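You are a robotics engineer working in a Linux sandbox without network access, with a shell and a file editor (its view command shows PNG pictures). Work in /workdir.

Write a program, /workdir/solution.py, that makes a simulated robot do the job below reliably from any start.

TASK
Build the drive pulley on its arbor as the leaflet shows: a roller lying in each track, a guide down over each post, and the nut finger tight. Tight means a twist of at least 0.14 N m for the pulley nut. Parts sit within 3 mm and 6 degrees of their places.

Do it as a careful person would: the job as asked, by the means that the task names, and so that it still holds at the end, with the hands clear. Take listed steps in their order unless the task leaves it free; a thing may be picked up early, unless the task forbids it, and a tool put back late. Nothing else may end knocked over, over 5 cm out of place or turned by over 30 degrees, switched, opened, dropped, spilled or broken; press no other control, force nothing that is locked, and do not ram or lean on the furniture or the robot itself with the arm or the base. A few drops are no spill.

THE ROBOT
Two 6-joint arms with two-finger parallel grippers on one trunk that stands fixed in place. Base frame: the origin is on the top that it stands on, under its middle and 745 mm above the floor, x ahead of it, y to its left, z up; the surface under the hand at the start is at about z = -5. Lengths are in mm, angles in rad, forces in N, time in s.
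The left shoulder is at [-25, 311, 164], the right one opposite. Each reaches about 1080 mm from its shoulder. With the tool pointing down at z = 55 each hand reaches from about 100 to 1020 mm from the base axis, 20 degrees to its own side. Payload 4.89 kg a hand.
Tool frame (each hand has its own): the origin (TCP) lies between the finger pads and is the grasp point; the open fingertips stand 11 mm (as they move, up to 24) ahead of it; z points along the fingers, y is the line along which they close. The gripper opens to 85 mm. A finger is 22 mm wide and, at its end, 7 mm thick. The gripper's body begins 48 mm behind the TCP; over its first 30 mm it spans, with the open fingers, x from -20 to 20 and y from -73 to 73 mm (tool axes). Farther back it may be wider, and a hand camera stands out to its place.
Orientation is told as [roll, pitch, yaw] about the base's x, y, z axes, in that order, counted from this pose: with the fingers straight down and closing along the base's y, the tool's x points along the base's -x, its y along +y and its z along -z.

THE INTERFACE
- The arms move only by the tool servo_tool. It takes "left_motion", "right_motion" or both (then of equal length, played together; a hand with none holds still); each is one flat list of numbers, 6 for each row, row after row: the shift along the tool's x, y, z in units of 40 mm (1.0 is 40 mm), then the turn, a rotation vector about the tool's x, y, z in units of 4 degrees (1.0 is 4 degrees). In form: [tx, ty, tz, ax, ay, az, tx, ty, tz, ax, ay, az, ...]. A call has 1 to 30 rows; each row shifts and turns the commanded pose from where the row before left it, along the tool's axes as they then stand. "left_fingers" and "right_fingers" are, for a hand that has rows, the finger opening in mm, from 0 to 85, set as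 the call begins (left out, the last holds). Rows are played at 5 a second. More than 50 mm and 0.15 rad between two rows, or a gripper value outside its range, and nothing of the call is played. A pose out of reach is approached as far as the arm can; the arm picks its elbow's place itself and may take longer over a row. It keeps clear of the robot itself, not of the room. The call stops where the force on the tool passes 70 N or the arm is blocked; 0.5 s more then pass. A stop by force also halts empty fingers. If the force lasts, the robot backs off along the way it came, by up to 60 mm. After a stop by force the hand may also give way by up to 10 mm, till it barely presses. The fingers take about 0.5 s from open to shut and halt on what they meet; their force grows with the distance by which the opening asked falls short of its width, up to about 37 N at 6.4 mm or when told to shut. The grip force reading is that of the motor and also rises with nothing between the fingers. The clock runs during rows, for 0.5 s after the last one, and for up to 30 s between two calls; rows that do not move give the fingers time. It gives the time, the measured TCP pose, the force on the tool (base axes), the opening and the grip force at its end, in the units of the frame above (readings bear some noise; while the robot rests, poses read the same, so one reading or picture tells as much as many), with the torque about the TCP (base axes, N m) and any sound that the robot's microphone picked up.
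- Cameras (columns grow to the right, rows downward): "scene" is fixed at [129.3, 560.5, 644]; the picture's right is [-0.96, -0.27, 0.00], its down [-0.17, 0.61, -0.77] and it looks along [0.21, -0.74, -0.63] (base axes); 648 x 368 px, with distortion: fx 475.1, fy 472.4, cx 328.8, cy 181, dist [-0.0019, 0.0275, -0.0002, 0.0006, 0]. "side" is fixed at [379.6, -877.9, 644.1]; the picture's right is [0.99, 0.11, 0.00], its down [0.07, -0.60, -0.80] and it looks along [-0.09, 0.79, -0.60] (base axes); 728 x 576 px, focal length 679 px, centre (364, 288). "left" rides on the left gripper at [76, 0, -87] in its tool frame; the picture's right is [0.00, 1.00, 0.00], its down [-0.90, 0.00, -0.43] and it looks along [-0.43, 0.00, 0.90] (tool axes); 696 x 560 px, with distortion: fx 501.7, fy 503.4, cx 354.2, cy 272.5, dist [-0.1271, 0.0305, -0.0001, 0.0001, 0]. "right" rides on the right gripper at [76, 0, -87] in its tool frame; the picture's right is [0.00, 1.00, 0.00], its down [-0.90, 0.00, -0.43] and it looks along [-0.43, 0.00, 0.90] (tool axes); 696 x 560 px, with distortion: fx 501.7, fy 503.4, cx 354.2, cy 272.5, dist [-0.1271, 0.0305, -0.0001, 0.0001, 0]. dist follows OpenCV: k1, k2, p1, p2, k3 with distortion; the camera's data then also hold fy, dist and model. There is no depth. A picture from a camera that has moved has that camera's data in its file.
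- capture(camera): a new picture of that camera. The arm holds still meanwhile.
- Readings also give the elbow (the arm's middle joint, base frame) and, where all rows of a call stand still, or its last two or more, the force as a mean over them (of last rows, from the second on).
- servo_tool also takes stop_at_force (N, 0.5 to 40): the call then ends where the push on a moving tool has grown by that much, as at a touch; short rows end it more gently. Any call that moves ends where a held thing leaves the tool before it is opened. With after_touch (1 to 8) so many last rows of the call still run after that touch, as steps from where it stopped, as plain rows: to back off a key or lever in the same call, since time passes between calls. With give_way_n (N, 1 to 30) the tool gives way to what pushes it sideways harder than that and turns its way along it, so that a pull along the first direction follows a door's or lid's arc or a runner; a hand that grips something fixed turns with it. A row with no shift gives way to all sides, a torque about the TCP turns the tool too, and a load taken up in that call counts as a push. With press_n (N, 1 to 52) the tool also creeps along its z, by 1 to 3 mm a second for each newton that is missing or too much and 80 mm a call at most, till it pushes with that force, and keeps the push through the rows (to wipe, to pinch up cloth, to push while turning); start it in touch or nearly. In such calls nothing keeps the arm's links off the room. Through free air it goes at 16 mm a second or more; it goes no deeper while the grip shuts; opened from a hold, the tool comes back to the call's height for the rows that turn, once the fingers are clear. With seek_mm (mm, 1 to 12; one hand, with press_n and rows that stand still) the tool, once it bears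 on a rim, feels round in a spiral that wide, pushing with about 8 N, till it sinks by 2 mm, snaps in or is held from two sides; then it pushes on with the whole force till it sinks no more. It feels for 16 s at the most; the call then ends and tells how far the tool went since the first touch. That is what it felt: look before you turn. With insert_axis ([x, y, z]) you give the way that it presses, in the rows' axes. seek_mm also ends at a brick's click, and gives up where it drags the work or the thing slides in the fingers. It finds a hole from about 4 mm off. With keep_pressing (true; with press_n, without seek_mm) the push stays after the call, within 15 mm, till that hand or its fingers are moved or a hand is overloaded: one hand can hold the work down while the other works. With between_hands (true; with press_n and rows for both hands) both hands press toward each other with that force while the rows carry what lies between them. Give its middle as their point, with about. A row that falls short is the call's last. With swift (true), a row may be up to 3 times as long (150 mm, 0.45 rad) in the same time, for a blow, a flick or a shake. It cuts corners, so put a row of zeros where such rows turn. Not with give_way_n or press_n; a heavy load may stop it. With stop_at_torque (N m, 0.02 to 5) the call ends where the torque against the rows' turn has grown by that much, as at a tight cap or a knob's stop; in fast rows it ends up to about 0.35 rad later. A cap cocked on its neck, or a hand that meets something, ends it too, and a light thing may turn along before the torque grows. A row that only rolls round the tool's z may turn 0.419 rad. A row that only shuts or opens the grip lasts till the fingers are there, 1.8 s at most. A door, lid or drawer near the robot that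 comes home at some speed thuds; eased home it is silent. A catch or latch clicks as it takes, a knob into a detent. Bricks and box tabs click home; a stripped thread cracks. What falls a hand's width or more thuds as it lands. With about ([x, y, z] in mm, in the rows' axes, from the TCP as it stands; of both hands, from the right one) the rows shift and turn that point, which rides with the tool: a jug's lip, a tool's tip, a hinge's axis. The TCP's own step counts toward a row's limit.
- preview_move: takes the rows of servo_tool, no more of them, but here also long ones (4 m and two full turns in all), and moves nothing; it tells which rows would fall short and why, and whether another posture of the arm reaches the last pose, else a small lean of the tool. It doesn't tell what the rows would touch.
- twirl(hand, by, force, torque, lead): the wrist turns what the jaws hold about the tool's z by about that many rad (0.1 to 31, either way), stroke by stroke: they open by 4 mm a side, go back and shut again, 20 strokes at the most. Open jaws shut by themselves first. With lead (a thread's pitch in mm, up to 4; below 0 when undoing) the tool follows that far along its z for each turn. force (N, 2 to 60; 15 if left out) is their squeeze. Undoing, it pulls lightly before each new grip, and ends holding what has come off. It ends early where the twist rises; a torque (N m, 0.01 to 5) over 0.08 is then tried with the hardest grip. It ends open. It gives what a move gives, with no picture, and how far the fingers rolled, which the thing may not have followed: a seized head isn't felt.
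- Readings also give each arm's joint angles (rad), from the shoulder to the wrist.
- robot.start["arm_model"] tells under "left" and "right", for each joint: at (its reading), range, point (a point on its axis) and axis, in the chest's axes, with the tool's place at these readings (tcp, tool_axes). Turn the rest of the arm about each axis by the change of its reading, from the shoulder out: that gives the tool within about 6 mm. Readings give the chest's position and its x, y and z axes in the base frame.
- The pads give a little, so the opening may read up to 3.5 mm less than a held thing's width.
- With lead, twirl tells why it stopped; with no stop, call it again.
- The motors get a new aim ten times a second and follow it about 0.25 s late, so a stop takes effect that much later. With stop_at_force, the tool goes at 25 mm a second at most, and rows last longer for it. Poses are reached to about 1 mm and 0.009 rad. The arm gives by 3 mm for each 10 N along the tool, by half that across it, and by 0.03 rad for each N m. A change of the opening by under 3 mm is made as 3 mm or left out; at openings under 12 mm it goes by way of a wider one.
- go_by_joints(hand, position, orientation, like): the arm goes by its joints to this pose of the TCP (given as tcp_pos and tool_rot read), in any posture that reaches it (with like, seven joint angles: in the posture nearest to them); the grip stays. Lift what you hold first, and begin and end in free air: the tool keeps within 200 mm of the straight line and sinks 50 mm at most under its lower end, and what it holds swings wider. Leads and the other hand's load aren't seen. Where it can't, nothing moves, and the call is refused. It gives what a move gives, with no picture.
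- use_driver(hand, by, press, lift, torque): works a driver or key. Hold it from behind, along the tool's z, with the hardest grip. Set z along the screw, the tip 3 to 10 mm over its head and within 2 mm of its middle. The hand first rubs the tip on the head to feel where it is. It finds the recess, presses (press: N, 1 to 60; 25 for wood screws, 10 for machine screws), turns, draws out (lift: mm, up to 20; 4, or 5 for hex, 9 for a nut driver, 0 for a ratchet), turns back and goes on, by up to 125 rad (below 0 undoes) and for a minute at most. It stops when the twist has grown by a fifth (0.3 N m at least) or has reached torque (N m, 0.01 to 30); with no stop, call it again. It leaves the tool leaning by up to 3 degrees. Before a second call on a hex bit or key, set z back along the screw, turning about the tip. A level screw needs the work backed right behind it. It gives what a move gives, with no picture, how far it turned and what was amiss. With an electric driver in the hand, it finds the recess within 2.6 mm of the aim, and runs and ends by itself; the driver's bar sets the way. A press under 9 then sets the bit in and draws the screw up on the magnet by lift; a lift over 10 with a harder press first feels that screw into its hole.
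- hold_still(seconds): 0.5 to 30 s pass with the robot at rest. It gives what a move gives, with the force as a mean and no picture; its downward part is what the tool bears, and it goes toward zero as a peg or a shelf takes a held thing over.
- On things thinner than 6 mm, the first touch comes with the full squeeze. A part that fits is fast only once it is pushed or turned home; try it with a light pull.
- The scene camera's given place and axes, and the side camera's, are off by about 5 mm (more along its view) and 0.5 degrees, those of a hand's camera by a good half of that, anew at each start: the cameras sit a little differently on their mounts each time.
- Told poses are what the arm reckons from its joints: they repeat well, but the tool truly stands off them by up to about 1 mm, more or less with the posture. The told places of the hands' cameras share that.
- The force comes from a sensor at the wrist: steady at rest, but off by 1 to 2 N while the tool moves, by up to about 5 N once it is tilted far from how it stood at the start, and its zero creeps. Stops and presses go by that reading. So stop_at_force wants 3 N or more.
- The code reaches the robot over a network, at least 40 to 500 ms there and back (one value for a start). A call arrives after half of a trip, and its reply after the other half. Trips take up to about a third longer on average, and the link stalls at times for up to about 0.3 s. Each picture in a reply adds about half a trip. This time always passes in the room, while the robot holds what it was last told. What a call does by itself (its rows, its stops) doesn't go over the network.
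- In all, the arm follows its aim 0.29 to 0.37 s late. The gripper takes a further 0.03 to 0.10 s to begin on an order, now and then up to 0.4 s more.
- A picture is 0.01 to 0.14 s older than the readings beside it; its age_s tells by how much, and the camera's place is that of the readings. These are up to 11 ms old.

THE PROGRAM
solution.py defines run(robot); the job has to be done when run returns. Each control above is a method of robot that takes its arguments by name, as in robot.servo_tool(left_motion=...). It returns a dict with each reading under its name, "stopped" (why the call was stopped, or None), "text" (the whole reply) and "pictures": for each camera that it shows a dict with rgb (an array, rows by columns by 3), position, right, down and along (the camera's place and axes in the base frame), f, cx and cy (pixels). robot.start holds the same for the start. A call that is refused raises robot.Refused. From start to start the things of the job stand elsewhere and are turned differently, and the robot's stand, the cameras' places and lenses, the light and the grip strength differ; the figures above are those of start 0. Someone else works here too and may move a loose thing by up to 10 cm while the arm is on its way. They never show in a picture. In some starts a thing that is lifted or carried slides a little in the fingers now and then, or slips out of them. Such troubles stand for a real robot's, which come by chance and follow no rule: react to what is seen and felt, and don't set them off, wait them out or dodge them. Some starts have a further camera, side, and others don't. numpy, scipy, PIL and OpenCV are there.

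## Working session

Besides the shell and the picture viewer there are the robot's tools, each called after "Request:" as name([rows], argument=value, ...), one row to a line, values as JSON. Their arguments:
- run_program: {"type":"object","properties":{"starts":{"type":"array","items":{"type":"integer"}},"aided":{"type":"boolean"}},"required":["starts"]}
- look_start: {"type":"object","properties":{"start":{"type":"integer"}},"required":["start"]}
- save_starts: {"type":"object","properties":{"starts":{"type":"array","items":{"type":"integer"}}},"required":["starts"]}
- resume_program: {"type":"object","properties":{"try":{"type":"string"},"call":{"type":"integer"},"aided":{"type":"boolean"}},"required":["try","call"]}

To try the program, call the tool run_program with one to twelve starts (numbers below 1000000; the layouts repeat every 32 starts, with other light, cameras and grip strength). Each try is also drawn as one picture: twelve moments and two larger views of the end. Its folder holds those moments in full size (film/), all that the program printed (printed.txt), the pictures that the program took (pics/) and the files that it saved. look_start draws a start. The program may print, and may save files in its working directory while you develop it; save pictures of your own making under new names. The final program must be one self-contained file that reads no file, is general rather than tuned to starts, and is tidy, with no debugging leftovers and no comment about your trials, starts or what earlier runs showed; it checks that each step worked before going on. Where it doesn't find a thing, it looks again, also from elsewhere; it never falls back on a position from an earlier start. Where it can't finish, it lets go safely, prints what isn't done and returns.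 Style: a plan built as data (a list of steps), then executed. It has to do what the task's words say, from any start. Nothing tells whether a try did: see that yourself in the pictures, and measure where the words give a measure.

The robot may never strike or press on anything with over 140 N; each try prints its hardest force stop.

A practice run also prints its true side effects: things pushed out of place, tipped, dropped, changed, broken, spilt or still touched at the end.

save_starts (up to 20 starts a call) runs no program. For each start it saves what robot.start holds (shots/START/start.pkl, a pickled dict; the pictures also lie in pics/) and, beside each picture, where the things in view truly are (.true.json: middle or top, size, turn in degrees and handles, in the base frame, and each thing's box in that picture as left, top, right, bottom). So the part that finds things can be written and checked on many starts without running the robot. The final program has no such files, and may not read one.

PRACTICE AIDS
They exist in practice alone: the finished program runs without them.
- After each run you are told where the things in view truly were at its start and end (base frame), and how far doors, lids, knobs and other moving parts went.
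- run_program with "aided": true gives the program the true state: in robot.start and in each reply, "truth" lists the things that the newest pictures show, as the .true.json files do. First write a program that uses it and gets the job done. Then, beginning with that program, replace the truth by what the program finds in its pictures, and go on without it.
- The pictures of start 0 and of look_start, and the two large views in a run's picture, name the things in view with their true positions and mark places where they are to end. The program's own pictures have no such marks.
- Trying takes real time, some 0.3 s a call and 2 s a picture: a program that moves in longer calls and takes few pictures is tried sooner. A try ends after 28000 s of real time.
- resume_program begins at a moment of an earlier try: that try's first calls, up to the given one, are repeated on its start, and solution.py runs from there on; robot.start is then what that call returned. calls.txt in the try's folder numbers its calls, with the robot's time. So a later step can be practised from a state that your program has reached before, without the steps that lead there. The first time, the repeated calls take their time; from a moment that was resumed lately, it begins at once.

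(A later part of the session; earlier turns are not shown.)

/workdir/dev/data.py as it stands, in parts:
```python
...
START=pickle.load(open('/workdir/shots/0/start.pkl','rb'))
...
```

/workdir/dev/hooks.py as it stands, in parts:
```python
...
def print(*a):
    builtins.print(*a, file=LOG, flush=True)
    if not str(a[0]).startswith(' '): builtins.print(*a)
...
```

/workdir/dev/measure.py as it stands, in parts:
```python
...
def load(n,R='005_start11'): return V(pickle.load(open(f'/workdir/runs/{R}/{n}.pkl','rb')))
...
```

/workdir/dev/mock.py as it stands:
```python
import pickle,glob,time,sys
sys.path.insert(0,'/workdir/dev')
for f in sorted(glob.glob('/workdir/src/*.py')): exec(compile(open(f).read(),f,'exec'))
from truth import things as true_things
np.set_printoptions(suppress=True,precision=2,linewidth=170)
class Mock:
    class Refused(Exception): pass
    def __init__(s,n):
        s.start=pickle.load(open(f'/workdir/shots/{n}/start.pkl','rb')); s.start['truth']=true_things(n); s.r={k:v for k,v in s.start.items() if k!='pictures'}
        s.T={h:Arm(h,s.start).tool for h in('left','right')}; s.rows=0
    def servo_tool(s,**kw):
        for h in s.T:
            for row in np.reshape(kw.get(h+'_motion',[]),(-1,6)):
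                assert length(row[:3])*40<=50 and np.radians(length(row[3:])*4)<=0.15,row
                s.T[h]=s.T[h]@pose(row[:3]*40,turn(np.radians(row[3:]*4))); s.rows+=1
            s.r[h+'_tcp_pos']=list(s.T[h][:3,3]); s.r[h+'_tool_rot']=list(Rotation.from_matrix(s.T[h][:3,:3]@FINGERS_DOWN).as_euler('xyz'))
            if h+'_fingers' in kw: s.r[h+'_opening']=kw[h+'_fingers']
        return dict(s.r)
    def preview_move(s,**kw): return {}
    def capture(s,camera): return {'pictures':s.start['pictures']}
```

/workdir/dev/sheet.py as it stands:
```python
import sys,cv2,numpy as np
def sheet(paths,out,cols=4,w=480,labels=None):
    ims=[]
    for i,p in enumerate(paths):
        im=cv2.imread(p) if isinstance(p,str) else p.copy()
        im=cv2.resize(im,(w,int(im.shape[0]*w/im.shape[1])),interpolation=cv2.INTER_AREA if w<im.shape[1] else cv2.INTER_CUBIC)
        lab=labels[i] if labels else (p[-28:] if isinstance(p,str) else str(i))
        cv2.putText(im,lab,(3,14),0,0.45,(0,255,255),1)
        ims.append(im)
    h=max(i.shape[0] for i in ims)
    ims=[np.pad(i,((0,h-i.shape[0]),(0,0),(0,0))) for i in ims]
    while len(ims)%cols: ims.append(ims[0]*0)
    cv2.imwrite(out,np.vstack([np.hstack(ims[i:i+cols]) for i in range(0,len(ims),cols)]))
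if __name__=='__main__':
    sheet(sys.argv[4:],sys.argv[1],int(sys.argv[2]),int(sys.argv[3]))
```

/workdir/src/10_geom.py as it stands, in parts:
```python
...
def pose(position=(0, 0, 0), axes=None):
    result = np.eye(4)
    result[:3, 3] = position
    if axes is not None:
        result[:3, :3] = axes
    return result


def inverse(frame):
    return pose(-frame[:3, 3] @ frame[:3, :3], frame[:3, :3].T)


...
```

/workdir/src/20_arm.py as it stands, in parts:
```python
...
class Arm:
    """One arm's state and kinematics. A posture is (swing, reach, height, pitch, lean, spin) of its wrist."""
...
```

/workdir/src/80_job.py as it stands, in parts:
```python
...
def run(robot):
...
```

View /tmp/a.png

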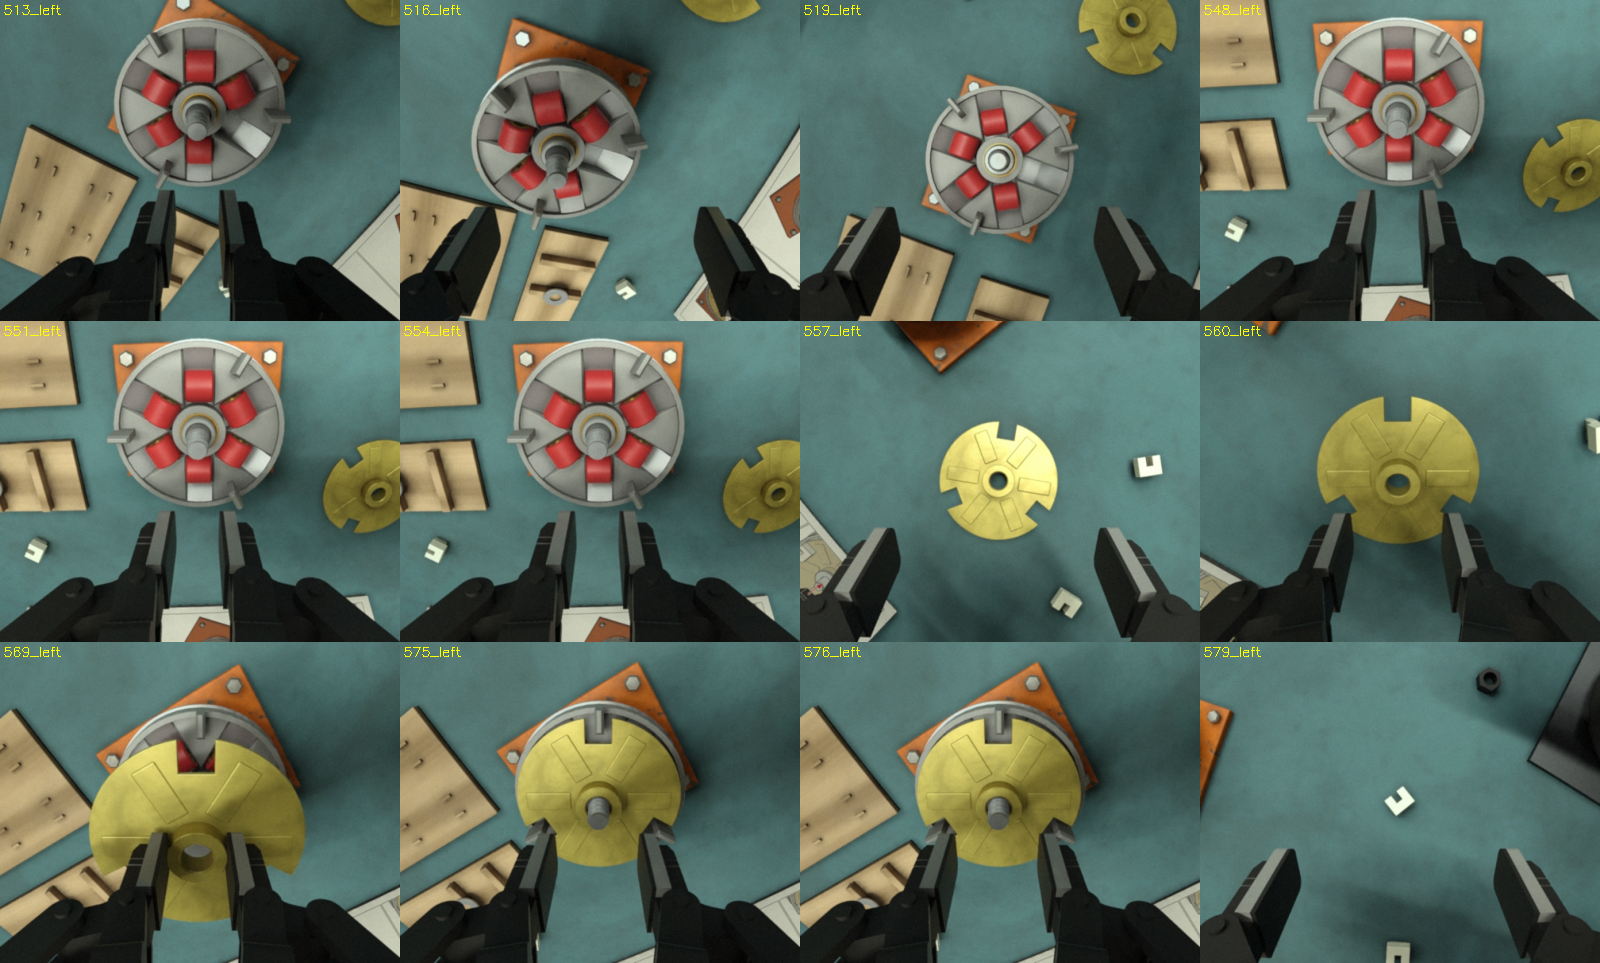

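```bash
cd /workdir; cat src/80_job.py
```

```text
# ---------------------------------------------------------------- the job

ATTEMPTS = 8
NUT_TORQUE = 0.25
PLATE_PLAY = 0.11    # how far the plate can turn against the posts until a guide ties it to them
PRESSES = {HALF: (HUB_TOP, 28, (38, 52, 52)), GUIDE: (8.5, 12.5, (12, 25))}    # height, opening, forces
PECKED = (HALF, ROLLER, GUIDE)    # rubbing these would wrest them from the fingers or turn the pulley along
PECKS = [(0, 0.9), (0, -0.9), (1.1, 0), (-1.1, 0), (0, 1.8), (0, -1.8), (2.3, 0), (-2.3, 0)]


@dataclass(eq=False)
class Seat:
    """Where a part belongs, and how it gets there."""
    kind: Kind
    host: Kind                    # what it is lined up with
    frame: np.ndarray             # in the host's frame
    turns: int = 24               # how many ways round the upright it may sit
    release: tuple = (-3, 4.5)    # between which heights above the seat it may be let go
    push: float = TOUCH           # the force that it may take to get it that far
    spread: float = 10.0          # how far the fingers may open there
    finish: object = None         # what takes it home from there
    signs: tuple = (0.35, 0.28)   # how well its edges and its colour show, at the least, once it sits

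    @property
    def on_shaft(self):
        return not self.frame[:2, 3].any()


class Builder(Hands):
    """Puts the pulley together."""

    @property
    def stack(self):
        return [thing for thing in self.things if thing.seat or thing.kind is ARBOR]

    def seat_frames(self, seat):
        frame = self.one(seat.host).frame @ seat.frame
        if seat.on_shaft:
            frame[:2, 3] = self.one(ARBOR).place[:2]
        return [nudged(frame, np.r_[0, 0, 0, Z * k * 2 * PI / seat.turns]) for k in range(seat.turns)]

    def nearest_seat(self, seat, thing):
        return min(self.seat_frames(seat), key=lambda frame: np.linalg.norm((frame - thing.frame)[:3, :3]))

    def perform(self, action, *arguments):
        """Carries a step out, beginning afresh after each setback."""
        used = self.shyness = 0
        while True:
            try:
                self.free_hands()
                return action(self, *arguments)
            except Setback as setback:
                used += setback.gravity
                if used >= ATTEMPTS:
                    raise

    def make_room(self):
        """Moves aside the small parts that the pulley half would cover or hem in."""
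        for _ in range(10):
            arm = self.take_one(self.round_arbor(ROLLER, GUIDE, NUT))
            if not arm:
                return
            self.set_down(arm)

    def mount(self, seat):
        part = self.found_in(seat) or self.place(self.fetch(seat), seat)
        if seat.finish:
            seat.finish(self, part)
        if not any(self.sits(part, view) for view in self.views_of(part)):
            self.things.remove(part)
            self.lose(part)
            raise Setback(f"the {seat.kind.name} does not sit as it should")

    def review(self, seats):
        """Goes over these seats again if a part that got away may have upset those already in them."""
        for seat in seats:
            if seat.kind in self.astray:
                self.mount(seat)

    def found_in(self, seat):
        """The part that an earlier attempt left in a seat, or that fell into it, or None."""
        for thing in self.stack:
            if thing.seat is seat:
                return thing
        if seat.kind not in self.astray:
            return None
        part = Thing(seat.kind, self.seat_frames(seat)[0], seat=seat)
        for half, _ in self.round_arbor(HALF) if seat.kind is HALF else []:
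            if self.off_axis(half.place) < (6 if half.foot < self.table + 63 else 1.5):    # it grips the bush
                half.frame, half.seat = pose(part.place, half.frame[:3, :3]), seat
                return half
            break
        if all(self.sits(part, view) for view in self.views_of(part, at_hand=False)):
            self.things = [thing for thing in self.things if thing not in self.loose(seat.kind) or not thing.overlaps(part)]
            self.things.append(part)
            return part
        return None

    def take_one(self, finds, goals=()):
        """Takes up the first of the finds that can be grasped. Gives the arm, or None."""
        for thing, view in finds:
            grasp = self.reach_for(thing, [view], goals)
            if grasp:
                self.take(thing, grasp)
                return grasp.arm
        return None

    def fetch(self, seat):
        """Takes up a part the way it is to be fitted, if need be after turning it on the table. Gives the arm."""
        for _ in range(4):
            arm = self.take_one(self.anywhere(seat.kind), self.seat_frames(seat))
            if not arm:
                raise Setback(f"no {seat.kind.name} was found within reach", ATTEMPTS / 2)
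            if arm.grasp.fitting:
                return arm
            self.set_down(arm)
        raise Setback(f"the {seat.kind.name} could not be brought the right way up")

    def views_of(self, part, at_hand=True):
        """Yields pictures of a part on the arbor, from the hand as it stands and then from other sides."""
        views = [self.snap(self.active)] if at_hand else []
        yield from views
        for _ in range(2):
            view = self.look_at(part.place, 0.8 * NEAR, unlike=[view.eye for view in views] + [part.place + Z])
            if not view:
                raise Setback(f"the seat of the {part.kind.name} cannot be seen")
            views.append(view)
            yield view

    def sits(self, part, view):
        """Whether a picture shows a part in its seat."""
        self.measure_stack(view)
        others, seat = self.neighbours(part), self.nearest_seat(part.seat, part)
        found = fit(Thing(part.kind, seat), [view], 0.3 * ON_LEVEL, 2, others)
        offset = inverse(seat) @ found.frame
        askew = length(turn_of(offset[:3, :3]) * [1, 1, part.kind in (PLATE, GUIDE)])
        seen, (edges, standing_out) = evidence(found, view, others), part.seat.signs
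        return (seen.edges > edges and seen.standing_out > standing_out and seen.in_sight > 0.3
                and length(offset[:3, 3]) < 2.8 and askew < 0.12)

    def measure_stack(self, view, load=()):
        """Brings what is known of the arbor, and of the pulley that is free to turn on it, up to date."""
        pulley = [thing for thing in self.stack if thing.kind in (HALF, ROLLER, PLATE, GUIDE)]
        self.refit((ARBOR,), view, load, 1.5, 0)
        if not pulley:
            return
        self.refit(LARGE_PARTS, view, load, 3.5, 0)
        for part in pulley[1:]:
            part.frame = pose(part.place, self.nearest_seat(part.seat, part)[:3, :3])
        loose = [part for part in pulley if part.kind in LARGE_PARTS and pulley[-1].kind is PLATE]
        for parts, span in [(pulley, PI / 3)] + [([part], PLATE_PLAY) for part in loose]:
            spin = likeliest_spin(parts, span, view, pulley, load)
            for part in parts:
                part.frame = spin @ part.frame
        for reach in (2, 1.2):
            self.refit(LARGE_PARTS, view, load, reach, 0.04)

    def refit(self, kinds, view, load, reach, spin):
        """Fits these kinds in the stack to a picture; the small parts go along."""
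        for thing in self.stack:
            if thing.kind in kinds:
                freedoms = ON_LEVEL * [0.1, 0.1, 0, 0, 0, spin]
                thing.frame = fit(thing, [view], freedoms, reach, self.neighbours(thing) + list(load)).frame
            elif thing.kind in SMALL_PARTS:
                thing.frame = self.nearest_seat(thing.seat, thing)

    def place(self, arm, seat):
        """Brings the load into its seat and lets go of it, unless it is to be screwed on. Gives the part."""
        frames, opening = self.seat_frames(seat), arm.grasp.width + seat.spread
        drop = self.table + ARBOR_TIP + 16 - Thing(seat.kind, frames[0]).foot
        if all(self.carry(arm, frames, drop, opening, self.stack) is None for _ in range(2)):
            raise Setback(f"there is no way to bring the {seat.kind.name} to its seat")
        self.measure_stack(self.measure_hold(arm), [arm.held])
        part = Thing(seat.kind, self.nearest_seat(seat, arm.held), seat=seat)
        goal = part.frame @ inverse(arm.load.frame)
        self.move(arm, line(arm.tool, shifted(goal, (drop - 3) * Z)))
        down = self.sink(arm, goal, seat) or (self.peck if seat.kind in PECKED else self.wriggle)(arm, goal, seat)
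        if not down and seat.kind is not HALF:    # the half would take the bush along if it were lifted
            self.withdraw(arm, goal[2, 3] + drop - arm.tool[2, 3], Z)
            raise Setback(f"the {seat.kind.name} would not go down")
        self.things.append(part)
        if seat.kind is NUT:
            arm.load = None
        else:
            self.let_go(arm, opening, goal[2, 3] + drop + 4 - arm.tool[2, 3], Z)
        return part

    def sink(self, arm, goal, seat):
        """Lowers the load till it bears on something. Tells whether it got deep enough."""
        self.advance(arm, shifted(goal, seat.release[0] * Z), force=seat.push, slow=200 if seat.on_shaft else 24)
        self.check_hold(arm)
        return arm.tool[2, 3] < goal[2, 3] + seat.release[1]

    def wriggle(self, arm, goal, seat):
        """Feels round for the way on, wherever a ring catches on the shaft."""
        for _ in range(4):
            self.play(arm, [arm.aim] * 3, press_n=10, seek_mm=3, insert_axis=(-arm.aim[2, :3]).tolist())
            arm.reckon_aim_pressed()
            if self.sink(arm, pose([*arm.tool[:2, 3], goal[2, 3]], goal[:3, :3]), seat):
                return True
        return False

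    def peck(self, arm, goal, seat):
        """Lifts the load and tries a little to each side."""
        for across, along in PECKS:
            aside = shifted(goal, across * np.cross(goal[:3, 1], Z) + along * goal[:3, 1])
            self.move(arm, [shifted(arm.aim, 5 * Z), shifted(aside, (arm.tool[2, 3] + 4 - goal[2, 3]) * Z)])
            if self.sink(arm, aside, seat):
                return True
        return False

    def come_over(self, part, height, opening):
        """Brings a hand over a part on the arbor, upright. Gives the arm, and the pose in which its fingertips
        are at a height above the part's origin."""
        tools = [pinch(part.frame[:3, :3] @ closing, -Z, opening, part.place + height * Z)
                 for closing, _ in GRIPS[part.kind].closings]
        for arm in sorted(self.calibrated, key=lambda arm: arm is not self.active):
            for tool in sorted(tools, key=lambda tool: -tool[:3, 1] @ arm.tool[:3, 1]):
                above = pose([*tool[:2, 3], self.table + ARBOR_TIP + 45], tool[:3, :3])
                if self.robot_room(arm, np.array([above, tool]), opening).min() > 0 and self.travel(arm, above, [tool], opening):
                    return arm, tool
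        raise Setback(f"no hand can get over the {part.kind.name}")

    def rise(self, arm):
        self.withdraw(arm, self.table + ARBOR_TIP + 50 - arm.aim[2, 3], Z)

    def press_home(self, part):
        """Feels how high a part sits, and pushes it down with a fingertip on either side of what it slides on."""
        top, opening, forces = PRESSES[part.kind]
        arm, tool = self.come_over(part, top, opening)
        proud = self.advance(arm, shifted(tool, -2 * Z), slow=part.seat.release[1] + 5) - 2
        for force in forces:
            if proud < 1:
                break
            self.play(arm, [arm.aim] * 28, press_n=force)
            arm.reckon_aim_pressed()
            proud = arm.tool[2, 3] - tool[2, 3]
            if arm.opening > opening + 2.5:
                self.set_fingers(arm, opening + 20)
                self.rise(arm)
                raise Setback(f"the fingertips slid off the {part.kind.name}")
        self.rise(arm)
        if proud > 2.4:
            raise Setback(f"the {part.kind.name} would not go home", 2)

    def square_up(self, plate):
        """Turns the plate by its hub if the posts don't stand in the middle of its notches."""
        for _ in range(2):
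            self.measure_stack(self.snap(self.active))
            twist = turn_of(self.nearest_seat(plate.seat, plate)[:3, :3] @ plate.frame[:3, :3].T)
            if length(twist) < 0.03:
                return
            arm, tool = self.come_over(plate, GRIPS[PLATE].tips[2], 37)
            if self.advance(arm, tool) < 1.5:
                self.set_fingers(arm, 20)
                self.move(arm, [nudged(tool, np.r_[0, 0, 0, twist])] * 2)
                self.set_fingers(arm, 37)
            self.rise(arm)

    def tighten(self, nut):
        """Turns the nut till it has stood the twist twice running, and is down on the washer."""
        arm, level, firm = self.active, nut.place[2] + GRIPS[NUT].tips[2] + fingertip(19), 0
        if arm.tool[2, 3] > level + 25 or self.off_axis(arm.tool[:3, 3]) > 5:
            arm, tool = self.come_over(nut, GRIPS[NUT].tips[2] + 4, 32)
            self.advance(arm, tool)
        for _ in range(7):
            reply = self.note(self.robot.twirl(hand=arm.name, by=12, torque=NUT_TORQUE, lead=THREAD_PITCH))
            arm.aim, proud = arm.tool, arm.tool[2, 3] - level
            firm = firm + 1 if "torque asked for" in (reply["stopped"] or "") else 0
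            if firm == 2 or proud < -6:
                break
        self.let_go(arm, 32, 60, Z)
        if firm < 2 or proud > 5:
            raise Setback("the nut did not come tight on the washer")

    def clear_away(self):
        """Stands clear of the pulley, and makes sure that all that shows of it still sits as it should."""
        view = self.look_at(self.one(NUT).place, NEAR, unlike=[self.one(NUT).place + Z])
        for part in self.stack:
            if part.kind in (PLATE, GUIDE, NUT) and not (view and self.sits(part, view)):
                if not any(self.sits(part, other) for other in self.views_of(part, at_hand=False)):
                    raise Setback(f"the {part.kind.name} no longer sits as it should", ATTEMPTS)

    def give_up(self):
        """Sets down what is held: on a free spot, or else straight below the hand."""
        try:
            self.perform(Builder.free_hands)
        except Setback:
            for arm in self.arms:
                if arm.holds:
                    self.advance(arm, shifted(arm.tool, (self.table - arm.held.foot) * Z))
                    self.set_fingers(arm, arm.opening + 12)
                    self.play(arm, line(arm.tool, backed_off(arm.tool, HOVER), 14))


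def on_half(angle, radius, height, axes=None):
    return spun(angle) @ pose([radius, 0, height], axes)


TRACKS = [Seat(ROLLER, HALF, on_half((k + 0.5) * PI / 3, 29, TRACK_FLOOR + 10, turn(Z * PI / 2) @ turn(ON_SIDE)),
               turns=1, release=(5.5, 7.5), push=4, spread=3, signs=(0.54, 0.35)) for k in range(6)]
POSTS = [Seat(GUIDE, HALF, on_half(k * 2 * PI / 3, 41.5, 36.8),
              turns=1, release=(-3, 3), push=7, finish=Builder.press_home, signs=(0.42, 0.1)) for k in range(3)]
PLAN = [
    ("find the arbor", Builder.find_arbor),
    ("find the leaflet's stand", Builder.find_surroundings),
    ("calibrate the hand cameras", Builder.calibrate),
    ("look the table over", Builder.survey),
    ("make room round the arbor", Builder.make_room),
    ("put the spacer ring on the arbor", Builder.mount, Seat(SPACER, ARBOR, pose(31.8 * Z), release=(-4, 9))),
    ("put the bush on the spacer ring", Builder.mount, Seat(BUSH, ARBOR, pose(50.5 * Z), release=(-4, 9), signs=(0.19, -1))),
    ("press the pulley half onto the bush", Builder.mount,
     Seat(HALF, ARBOR, pose(33.3 * Z), release=(24, 33), push=12, finish=Builder.press_home)),
    *[(f"lay a roller in track {k}", Builder.mount, seat) for k, seat in enumerate(TRACKS, 1)],
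    ("make sure that no roller has been upset", Builder.review, TRACKS),
    ("put the ramp plate on", Builder.mount, Seat(PLATE, HALF, pose(34.5 * Z), turns=3, finish=Builder.square_up)),
    *[(f"push a guide down over post {k}", Builder.mount, seat) for k, seat in enumerate(POSTS, 1)],
    ("put the washer on", Builder.mount, Seat(WASHER, ARBOR, pose(81.3 * Z), release=(-4, 7))),
    ("screw the nut on finger tight", Builder.mount,
     Seat(NUT, ARBOR, pose(88.6 * Z), release=(6, 17), finish=Builder.tighten)),
    ("clear the hands away and check the pulley", Builder.clear_away),
]


def run(robot):
    builder = Builder(robot)
    for number, (words, *step) in enumerate(PLAN):
        try:
            builder.perform(*step)
        except Setback as setback:
            print(f"Could not {words}: {setback}.")
            builder.give_up()
            print("Not done: " + "; ".join(words for words, *_ in PLAN[number:]) + ".")
            return
    print("The pulley is built.")
```

```bash
cd /workdir; cat runs/050_start145/pics/569_left.json; echo; grep -n "def clean_views" -A25 dev/data.py; for s in 141 142 143 144 145 146 147 148 149 150; do echo -n "$s: "; awk '{print $4}' runs/050_start$s/calls.txt | sort | uniq -c | tr -s ' \n' ' '; echo; done; cmp solution.py runs/050_start141/solution.py && echo identical
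```

```text
{"position": [247.0, 35.8, 220.0], "right": [0.3537, 0.9353, -0.0007], "down": [0.8443, -0.3189, 0.4307], "along": [0.4026, -0.153, -0.9024], "f": 501.7, "cx": 354.2, "cy": 272.5, "fy": 503.4, "dist": [-0.1271, 0.0305, -0.0001, 0.0001, 0], "model": "radial", "age_s": 0.042}
68:def clean_views(run,openings={}):
69-    """Views of a run without hooks."""
70-    import json
71-    arms={h:Arm(h,START) for h in('left','right')}; T0={h:a.tool for h,a in arms.items()}
72-    for f in sorted(glob.glob('/workdir/runs/%s/pics/*.png'%run),key=lambda f:int(f.split('/')[-1].split('_')[0])):
73-        n,h=f.split('/')[-1][:-4].split('_')
74-        if h not in arms or n=='000': continue
75-        j=json.load(open(f[:-4]+'.json')); j['rgb']=cv2.imread(f)[:,:,::-1]; a=arms[h]; p=START['pictures'][h]
76-        C=lambda j: pose(j['position'],np.array([j['right'],j['down'],j['along']]).T)
77-        a.tool=C(j)@inverse(C(p))@T0[h]; a.opening=openings.get(int(n),85.)
78-        v=View(j,a,np.zeros((0,4))); v.n=int(n); yield v
141:  119 capture 137 preview_move 302 servo_tool 5 twirl 
142:  135 capture 146 preview_move 310 servo_tool 5 twirl 
143:  85 capture 101 preview_move 241 servo_tool 5 twirl 
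144:  95 capture 124 preview_move 276 servo_tool 5 twirl 
145:  148 capture 163 preview_move 327 servo_tool 5 twirl 
146:  94 capture 113 preview_move 260 servo_tool 5 twirl 
147:  118 capture 131 preview_move 274 servo_tool 5 twirl 
148:  139 capture 155 preview_move 334 servo_tool 5 twirl 
149:  82 capture 88 preview_move 219 servo_tool 5 twirl 
150:  91 capture 106 preview_move 244 servo_tool 5 twirl 
identical
```

```bash
cd /workdir/dev; cat > after.py <<'E'
from data import *
import json
AX={141:(360,-30,49),142:(289,43,51),143:(282,-61,45),144:(364,-125,51),145:(320,9,47),146:(371,-94,48),147:(298,-48,45),148:(305,-215,46),149:(328,-127,50),150:(335,105,52)}
arms={h:Arm(h,START) for h in('left','right')}; T0={h:a.tool for h,a in arms.items()}
C=lambda j: pose(j['position'],np.array([j['right'],j['down'],j['along']]).T)
for s,ax in AX.items():
    out=[]; L=[]
    for f in sorted(glob.glob('/workdir/runs/050_start%d/pics/*.json'%s),key=lambda f:int(f.split('/')[-1].split('_')[0])):
        n,h=f.split('/')[-1][:-5].split('_')
        if h not in arms or n=='000': continue
        j=json.load(open(f)); T=C(j)@inverse(C(START['pictures'][h]))@T0[h]
        L.append((int(n),h,T))
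    for k,(n,h,T) in enumerate(L):
        d=np.hypot(*(T[:2,3]-ax[:2])); z=T[2,3]-ax[2]+55
        gap=L[k+1][0]-n if k+1<len(L) else 0
        c='A' if d<60 and T[2,2]<-0.99 and z>95 else 'g' if z<80 else '.'
        out.append(c+(str(n) if c=='g' and gap>=7 else ''))
    print(s,' '.join(out).replace(' .','.'))
E
./py after.py
```

```text
141 ... A... A A... A........... A.. A A.. A A.. A A... A A A. A A..... A.. A A.. A A.. A A..... A A.. A A.. A A. g412 A. A A.. g441 A. A A.. g472 A A A.. A A.. A A.. A A.. A A. g595 A A A
142 ... A... A A... A.............. A A.. A A. g179 g188.. A A... A.. A A.. A. A A... A A A. A A... A A A. A A... A A A. A A.. g416 g424. A A... A A A. A A... A A A A A A A A.. g513 A A A.. A A.. A A.. A A.. A A. g627 A 
143 ... A... A A... A........ A A.. A A.. A A... A.. A A.. A A.. A A.. A A.. A A.. A A. g323 A A A.. A A.. A A.. A A.. A A. g456 A A A
144 ... A... A A... A........... A A.. A A.. A A... A.. A A. g240 g249.. A A. g280 g289 g297.. A A.. A A.. A A.. A A. g397 A A A.. A A.. A A.. A A.. A A. g527 A A A
145 ... A... A A... A........ g107 g116.... A A.. A A. A A.. g198.... A A... A.. A. A A.. g307 g316. A A... A A A. A A... A A A. A A... A A A. A A....... A A A. A A... A A A. A A... A A A A A A A A. g560 A A A.. A A.. A 
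146 ... A... A A... A........ g101 g110....... A A.. A A.. A A... A.. A A.. A A.. A A.. A A.. A A.. A A. g382 A A A.. A A.. A A.. A A.. A A. g498 A A A
147 ... A... A A... A........ A A.. A A.. A A... A. g184 A A.. A A.. A A A A.. A A.. A. A A... A. A A... A A A. A A... A A A A A A A A. g404 A A A. g431 g440.. A A.. A A.. A A.. A A. g542.. g557 A A A
148 ... A... A A... A............. A A.. A A A A.. g..... A A... A.. A A.. A A.. A. A A... A A A. A A... A A A. A A... A A A. A A.. g454 g463. A A... A A A A A A A A. g512 A A A.. A A.. A A.... g600 g609.. A A.. A A. g66
149 ... A... A....... A A.. A A.. A A... A.. A A.. A A.. A A.. A A.. A A.. A A. g281 A A A.. A A.. A A. g352 g360.. A A.. A A. g415 A A A
150 ..... A... A A... A........... A A.. A A... A A... A.. A A.. A A.. A A.. A A.. A A.. A A. g352 A A A.. A A.. A A.. A A.. A A. g472 A A A
```

```bash
cd /workdir/dev; sed -i "s/out.append(c+(str(n) if c=='g' and gap>=7 else ''))/out.append(c+(str(k) if gap>=7 else ''))/" after.py; ./py after.py > /tmp/o.txt; python - <<'E'
import subprocess
print(subprocess.run('cd /workdir/dev; cat py', shell=True, capture_output=True, text=True).stdout)
E
sed -i "s/print(s,' '.join(out).replace(' .','.'))/t=' '.join(out); print(s,t[:190]); print('   ',t[190:380]); t[380:] and print('   ',t[380:])/" after.py; ./py after.py
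```

```text
#!/bin/sh
cd /workdir/dev; PYTHONPATH=.:$PYTHONPATH python "$@" 2>&1 | cut -c1-220 | head -${N:-60}

141 . . .2 A . . . A7 A . . . A . . . . . . . . .21 .22 . A24 .25 . A A . .30 A31 A . .34 A35 A . .38 . A A A . A A . . . .49 .50 A . .53 A A .56 .57 A A . .61 A A . .65 . . .68 A A . .72 A A . 
    .76 A A . g80 A . A A . . g87 A . A A . . g94 A A A . .99 A100 A .102 .103 A104 A . .107 A108 A . .111 A A . g115 A116 A A
142 .0 . .2 A . . . A7 A . . . A . . . . .17 . . . .21 .22 . .24 .25 . A A . .30 A31 A . g34 g35 . .37 A38 A . .41 .42 A . .45 A A . .49 A . A A . . .56 A A A . A A . . .65 A A A . A A . . .74 A
     A A . A A . .82 g83 g84 . A A . . .90 A A A . A A . . .99 A A A A A A A A . . g110 A A A . .115 A116 A . .119 A120 A . .123 A124 A . .127 A A . g131 A132 A A
143 . . .2 A . . . A7 A . . . A . . . . .17 . . . A A . .24 A25 A . .28 A29 A . .32 .33 A . .36 A A . .40 A A . .44 A A .47 .48 A A .51 .52 A A . .56 A A . g60 A61 A A . .65 A66 A . .69 A70 A .7
    2 .73 A74 A . .77 A A . g81 A82 A A
144 . . .2 A . . . A7 A . . . A . . . . .17 . . . .21 .22 . A A . .27 A28 A . .31 A32 A . .35 .36 A . .39 A A .42 g43 g44 . .46 A A . g50 g51 g52 .53 .54 A A . .58 A A . .62 A A .65 .66 A A . g7
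    0 A71 A A . .75 A76 A . .79 A80 A .82 .83 A84 A . .87 A A . g91 A92 A A
145 . . .2 A . . . A7 A . . . A . . . . .17 . . . g21 g22 . .24 .25 . A A . .30 A31 A . A A . . g38 .39 . . .42 A43 A . .46 .47 A . .50 A . A A . . g57 g58 . A A . .63 .64 A A A . A A . . .73 A 
    A A . A A . . .82 A A A . A A . . . . . . .95 A A A . A A . . .104 A A A . A A . . .113 A A A A A A A A . g123 A A A . .128 A129 A . .132 A133 A . .136 A137 A . .140 A141 A .143 g144 A145 A 
    A
146 . . .2 A . . . A7 A . . . A . . . . .17 . . . g21 g22 . .24 .25 . .27 .28 . A A . .33 A34 A . .37 A38 A . .41 .42 A . .45 A A .48 .49 A A . .53 A A . .57 A A . .61 A A . .65 A A . g69 A70 A 
    A . .74 A75 A . .78 A79 A . .82 A83 A . .86 A A . g90 A91 A A
147 . . .2 A . . . A7 A . . . A . . . . . . . . A A . .24 A25 A . .28 A29 A . .32 .33 A . g36 A A . .40 A A . .44 A A A A . .50 A A .53 .54 A . A A . . .61 A . A A . . .68 A A A . A A . . .77 A 
    A A A A A A A . g87 A88 A A . g92 g93 . .95 A96 A . .99 A100 A . .103 A104 A . .107 A A . g111 . . g114 A115 A A
148 . . .2 A . . . A7 A . . . A . . . . . . .19 .20 .21 . .23 .24 . A A . .29 A30 A A A . .35 g .37 .38 .39 . .41 A42 A . .45 .46 A . .49 A A . .53 A A . .57 A . A A . . .64 A A A . A A . . .73 
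    A A A . A A . . .82 A A A . A A . .90 g91 g92 . A A . . .98 A A A A A A A A . g108 A A A . .113 A114 A . .117 A118 A . .121 . . g124 g125 . .127 A128 A . .131 A A . g135 A136 A A
149 . . . A . . . A . . . . . . . A A . .18 A19 A . .22 A23 A . .26 .27 A . .30 A A . .34 A A . .38 A A . .42 A A . .46 A A . .50 A A . g54 A55 A A . .59 A60 A . .63 A64 A . g67 g68 . .70 A71 A 
    . .74 A A . g78 A79 A A
150 . . . . .4 A . . . A9 A . . . A . . . .18 . . . . .23 .24 . A A . .29 A30 A . . .34 A35 A . .38 .39 A . .42 A A . .46 A A . .50 A A . .54 A A . .58 A A . .62 A A . g66 A A A .70 .71 A72 A . 
    .75 A76 A . .79 A80 A . .83 A A . g87 A88 A A
```

```bash
cd /workdir/dev; cat > sk.py <<'E'
from data import *
ims=[];lab=[]
for a in sys.argv[3:]:
    s,ks=a.split(':')
    F=[f for f in sorted(glob.glob('/workdir/runs/05*_start%s/pics/*.png'%s),key=lambda f:int(f.split('/')[-1].split('_')[0])) if '/000_' not in f and ('left' in f or 'right' in f)]
    for k in ks.split(','):
        ims.append(cv2.imread(F[int(k)])); lab.append('%s:%s %s'%(s,k,F[int(k)].split('/')[-1][:-4]))
sheet(ims,'/tmp/a.png',int(sys.argv[1]),int(sys.argv[2]),lab)
E
./py sk.py 6 300 141:38,39,40,41,42,43,44,45,80,81,82,83,84,85,86,87,88,89,90,91,94,95,96,97
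```

```text
(no output)
```

View /tmp/a.png

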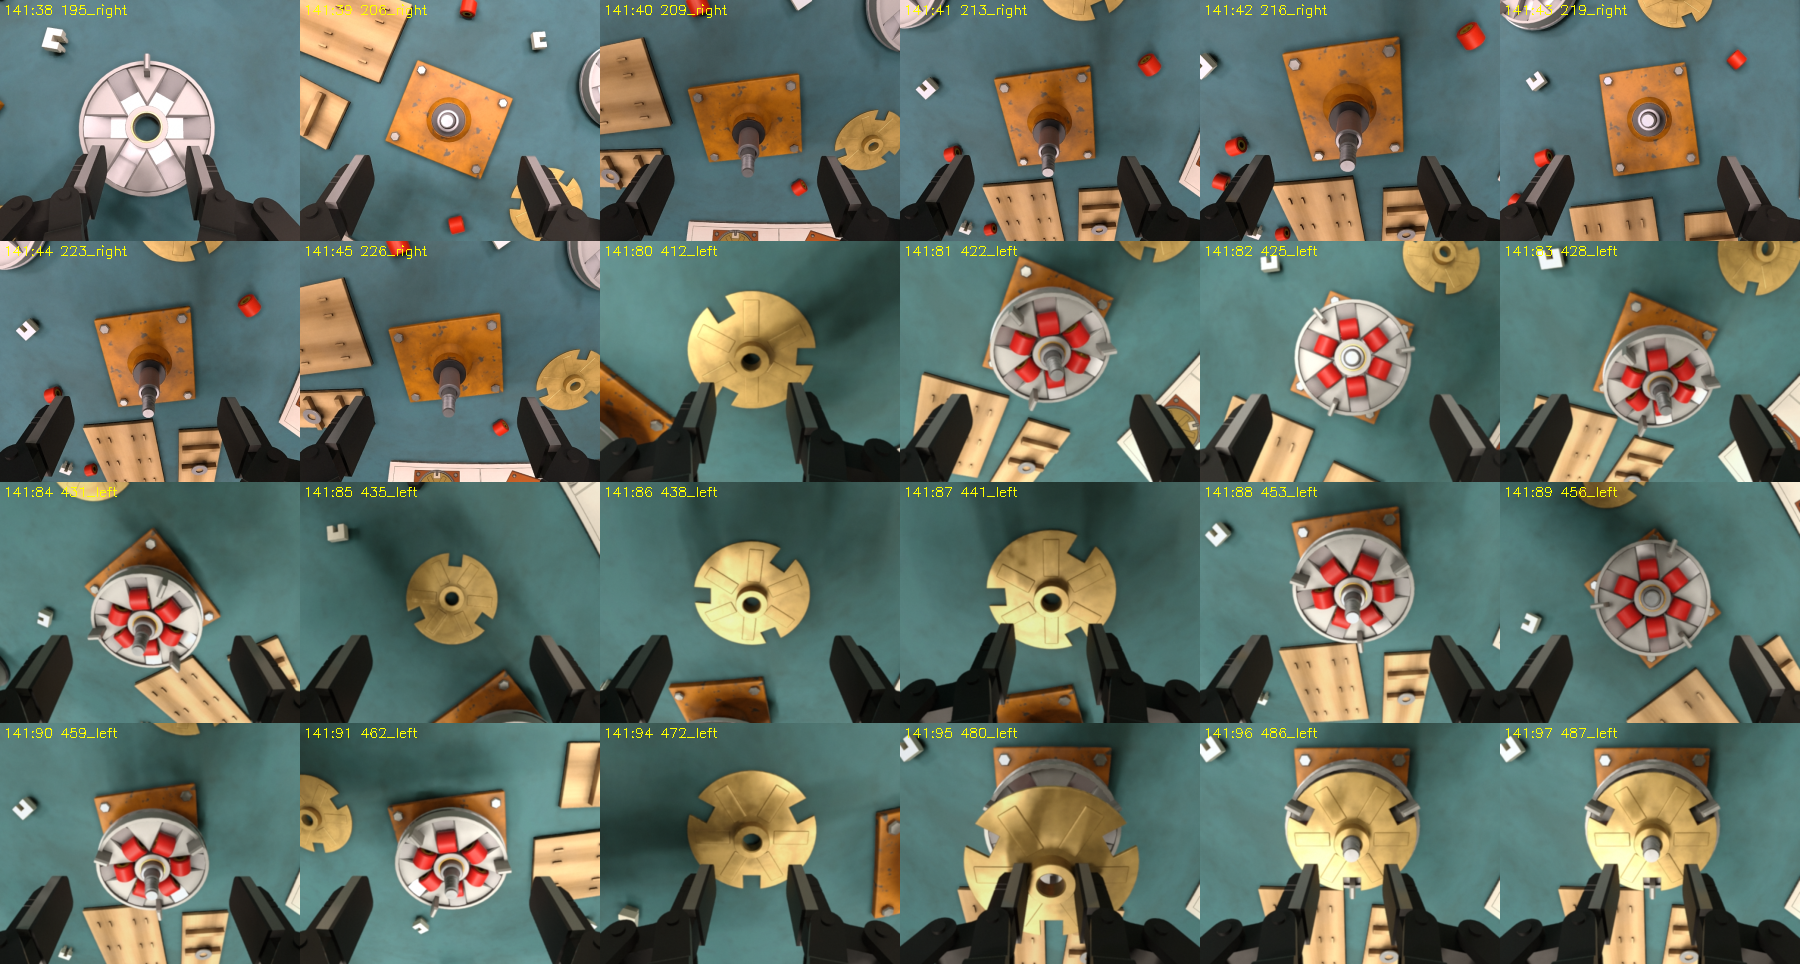

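```bash
cd /workdir/dev; ./py sk.py 6 300 142:49,50,51,54,55,56 145:33,34,35,36,37,38 145:50,51,52,55,57,58 147:44,46,48,54,55,62 147:111,112,114 148:57,58,63 144:50,51,52 148:31,33,36
```

```text
(no output)
```

View /tmp/a.png

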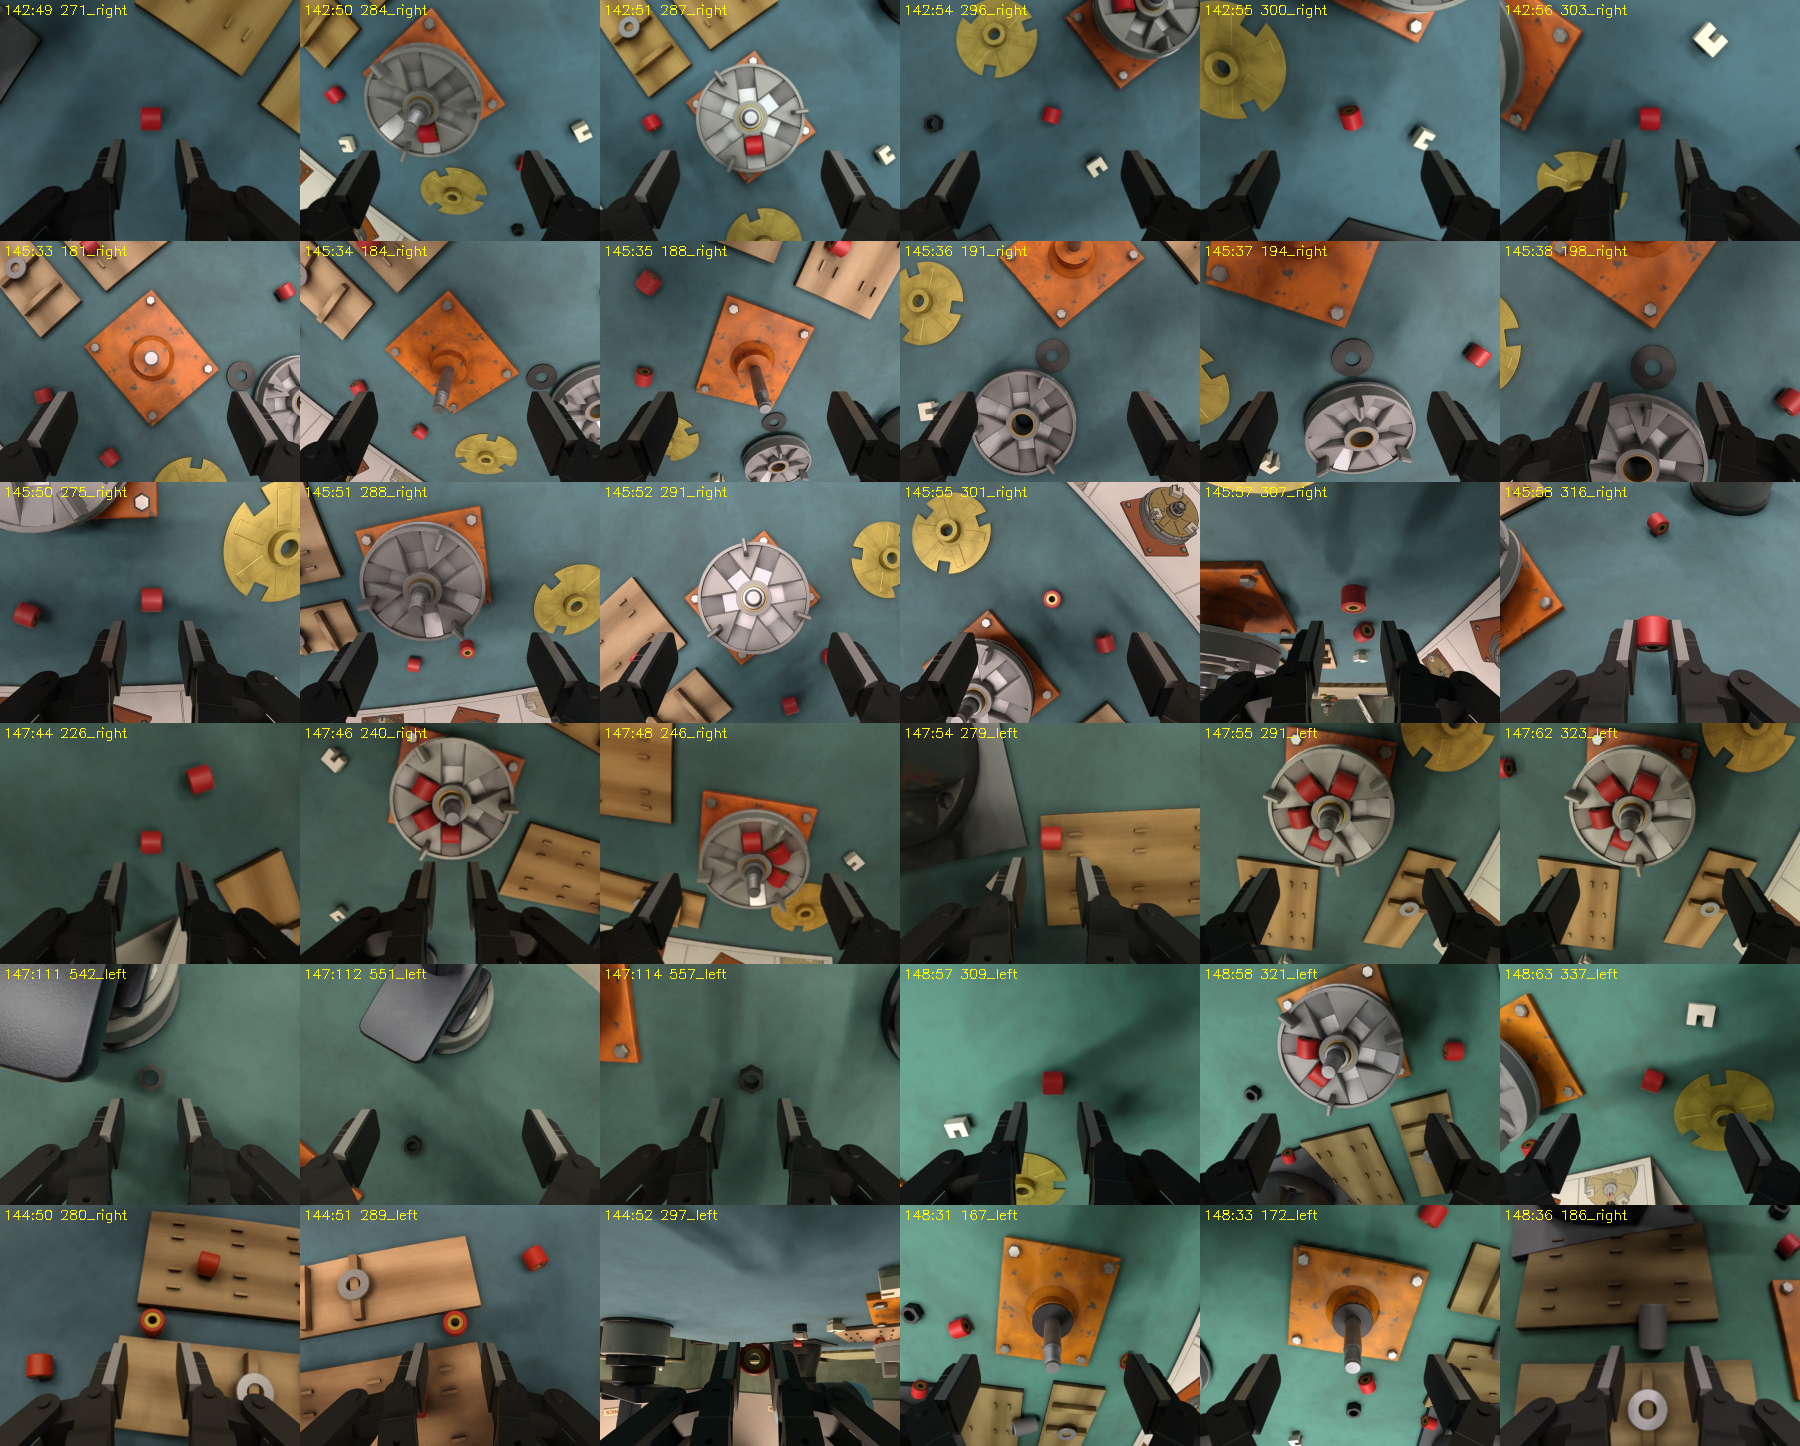

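```bash
cd /workdir; sed -n 1,22p solution.py; echo ...; grep -n -i -E "open\(|np\.load|pickle|imwrite|imread|truth|debug|todo|trial|print\(|start [0-9]|time\.sleep" solution.py; python -m pyflakes solution.py 2>&1 | head; python - <<'E'
import numpy as np
s=np.zeros((4,5),bool)
for clutter in ([],[~s],[~s,s]):
    print((s|np.all(clutter or [False],axis=0)).shape,(s|np.all(clutter or [False],axis=0)).sum())
E
cmp solution.py runs/050_start150/solution.py && echo "same file as was run"
```

```text
import itertools
from dataclasses import dataclass, field
from functools import cache, lru_cache

import cv2
import numpy as np
from scipy import ndimage
from scipy.spatial.transform import Rotation

X, Y, Z = np.eye(3)
PI = np.pi


# ---------------------------------------------------------------- poses

def turn(vector):
    """The rotation matrix of a rotation vector."""
    return cv2.Rodrigues(np.asarray(vector, float))[0]


def turn_of(matrix):
    """The rotation vector of a rotation matrix."""
...
1979:            print(f"Could not {words}: {setback}.")
1981:            print("Not done: " + "; ".join(words for words, *_ in PLAN[number:]) + ".")
1983:    print("The pulley is built.")
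python3.13: No module named pyflakes
(4, 5) 0
(4, 5) 20
(4, 5) 0
same file as was run
```

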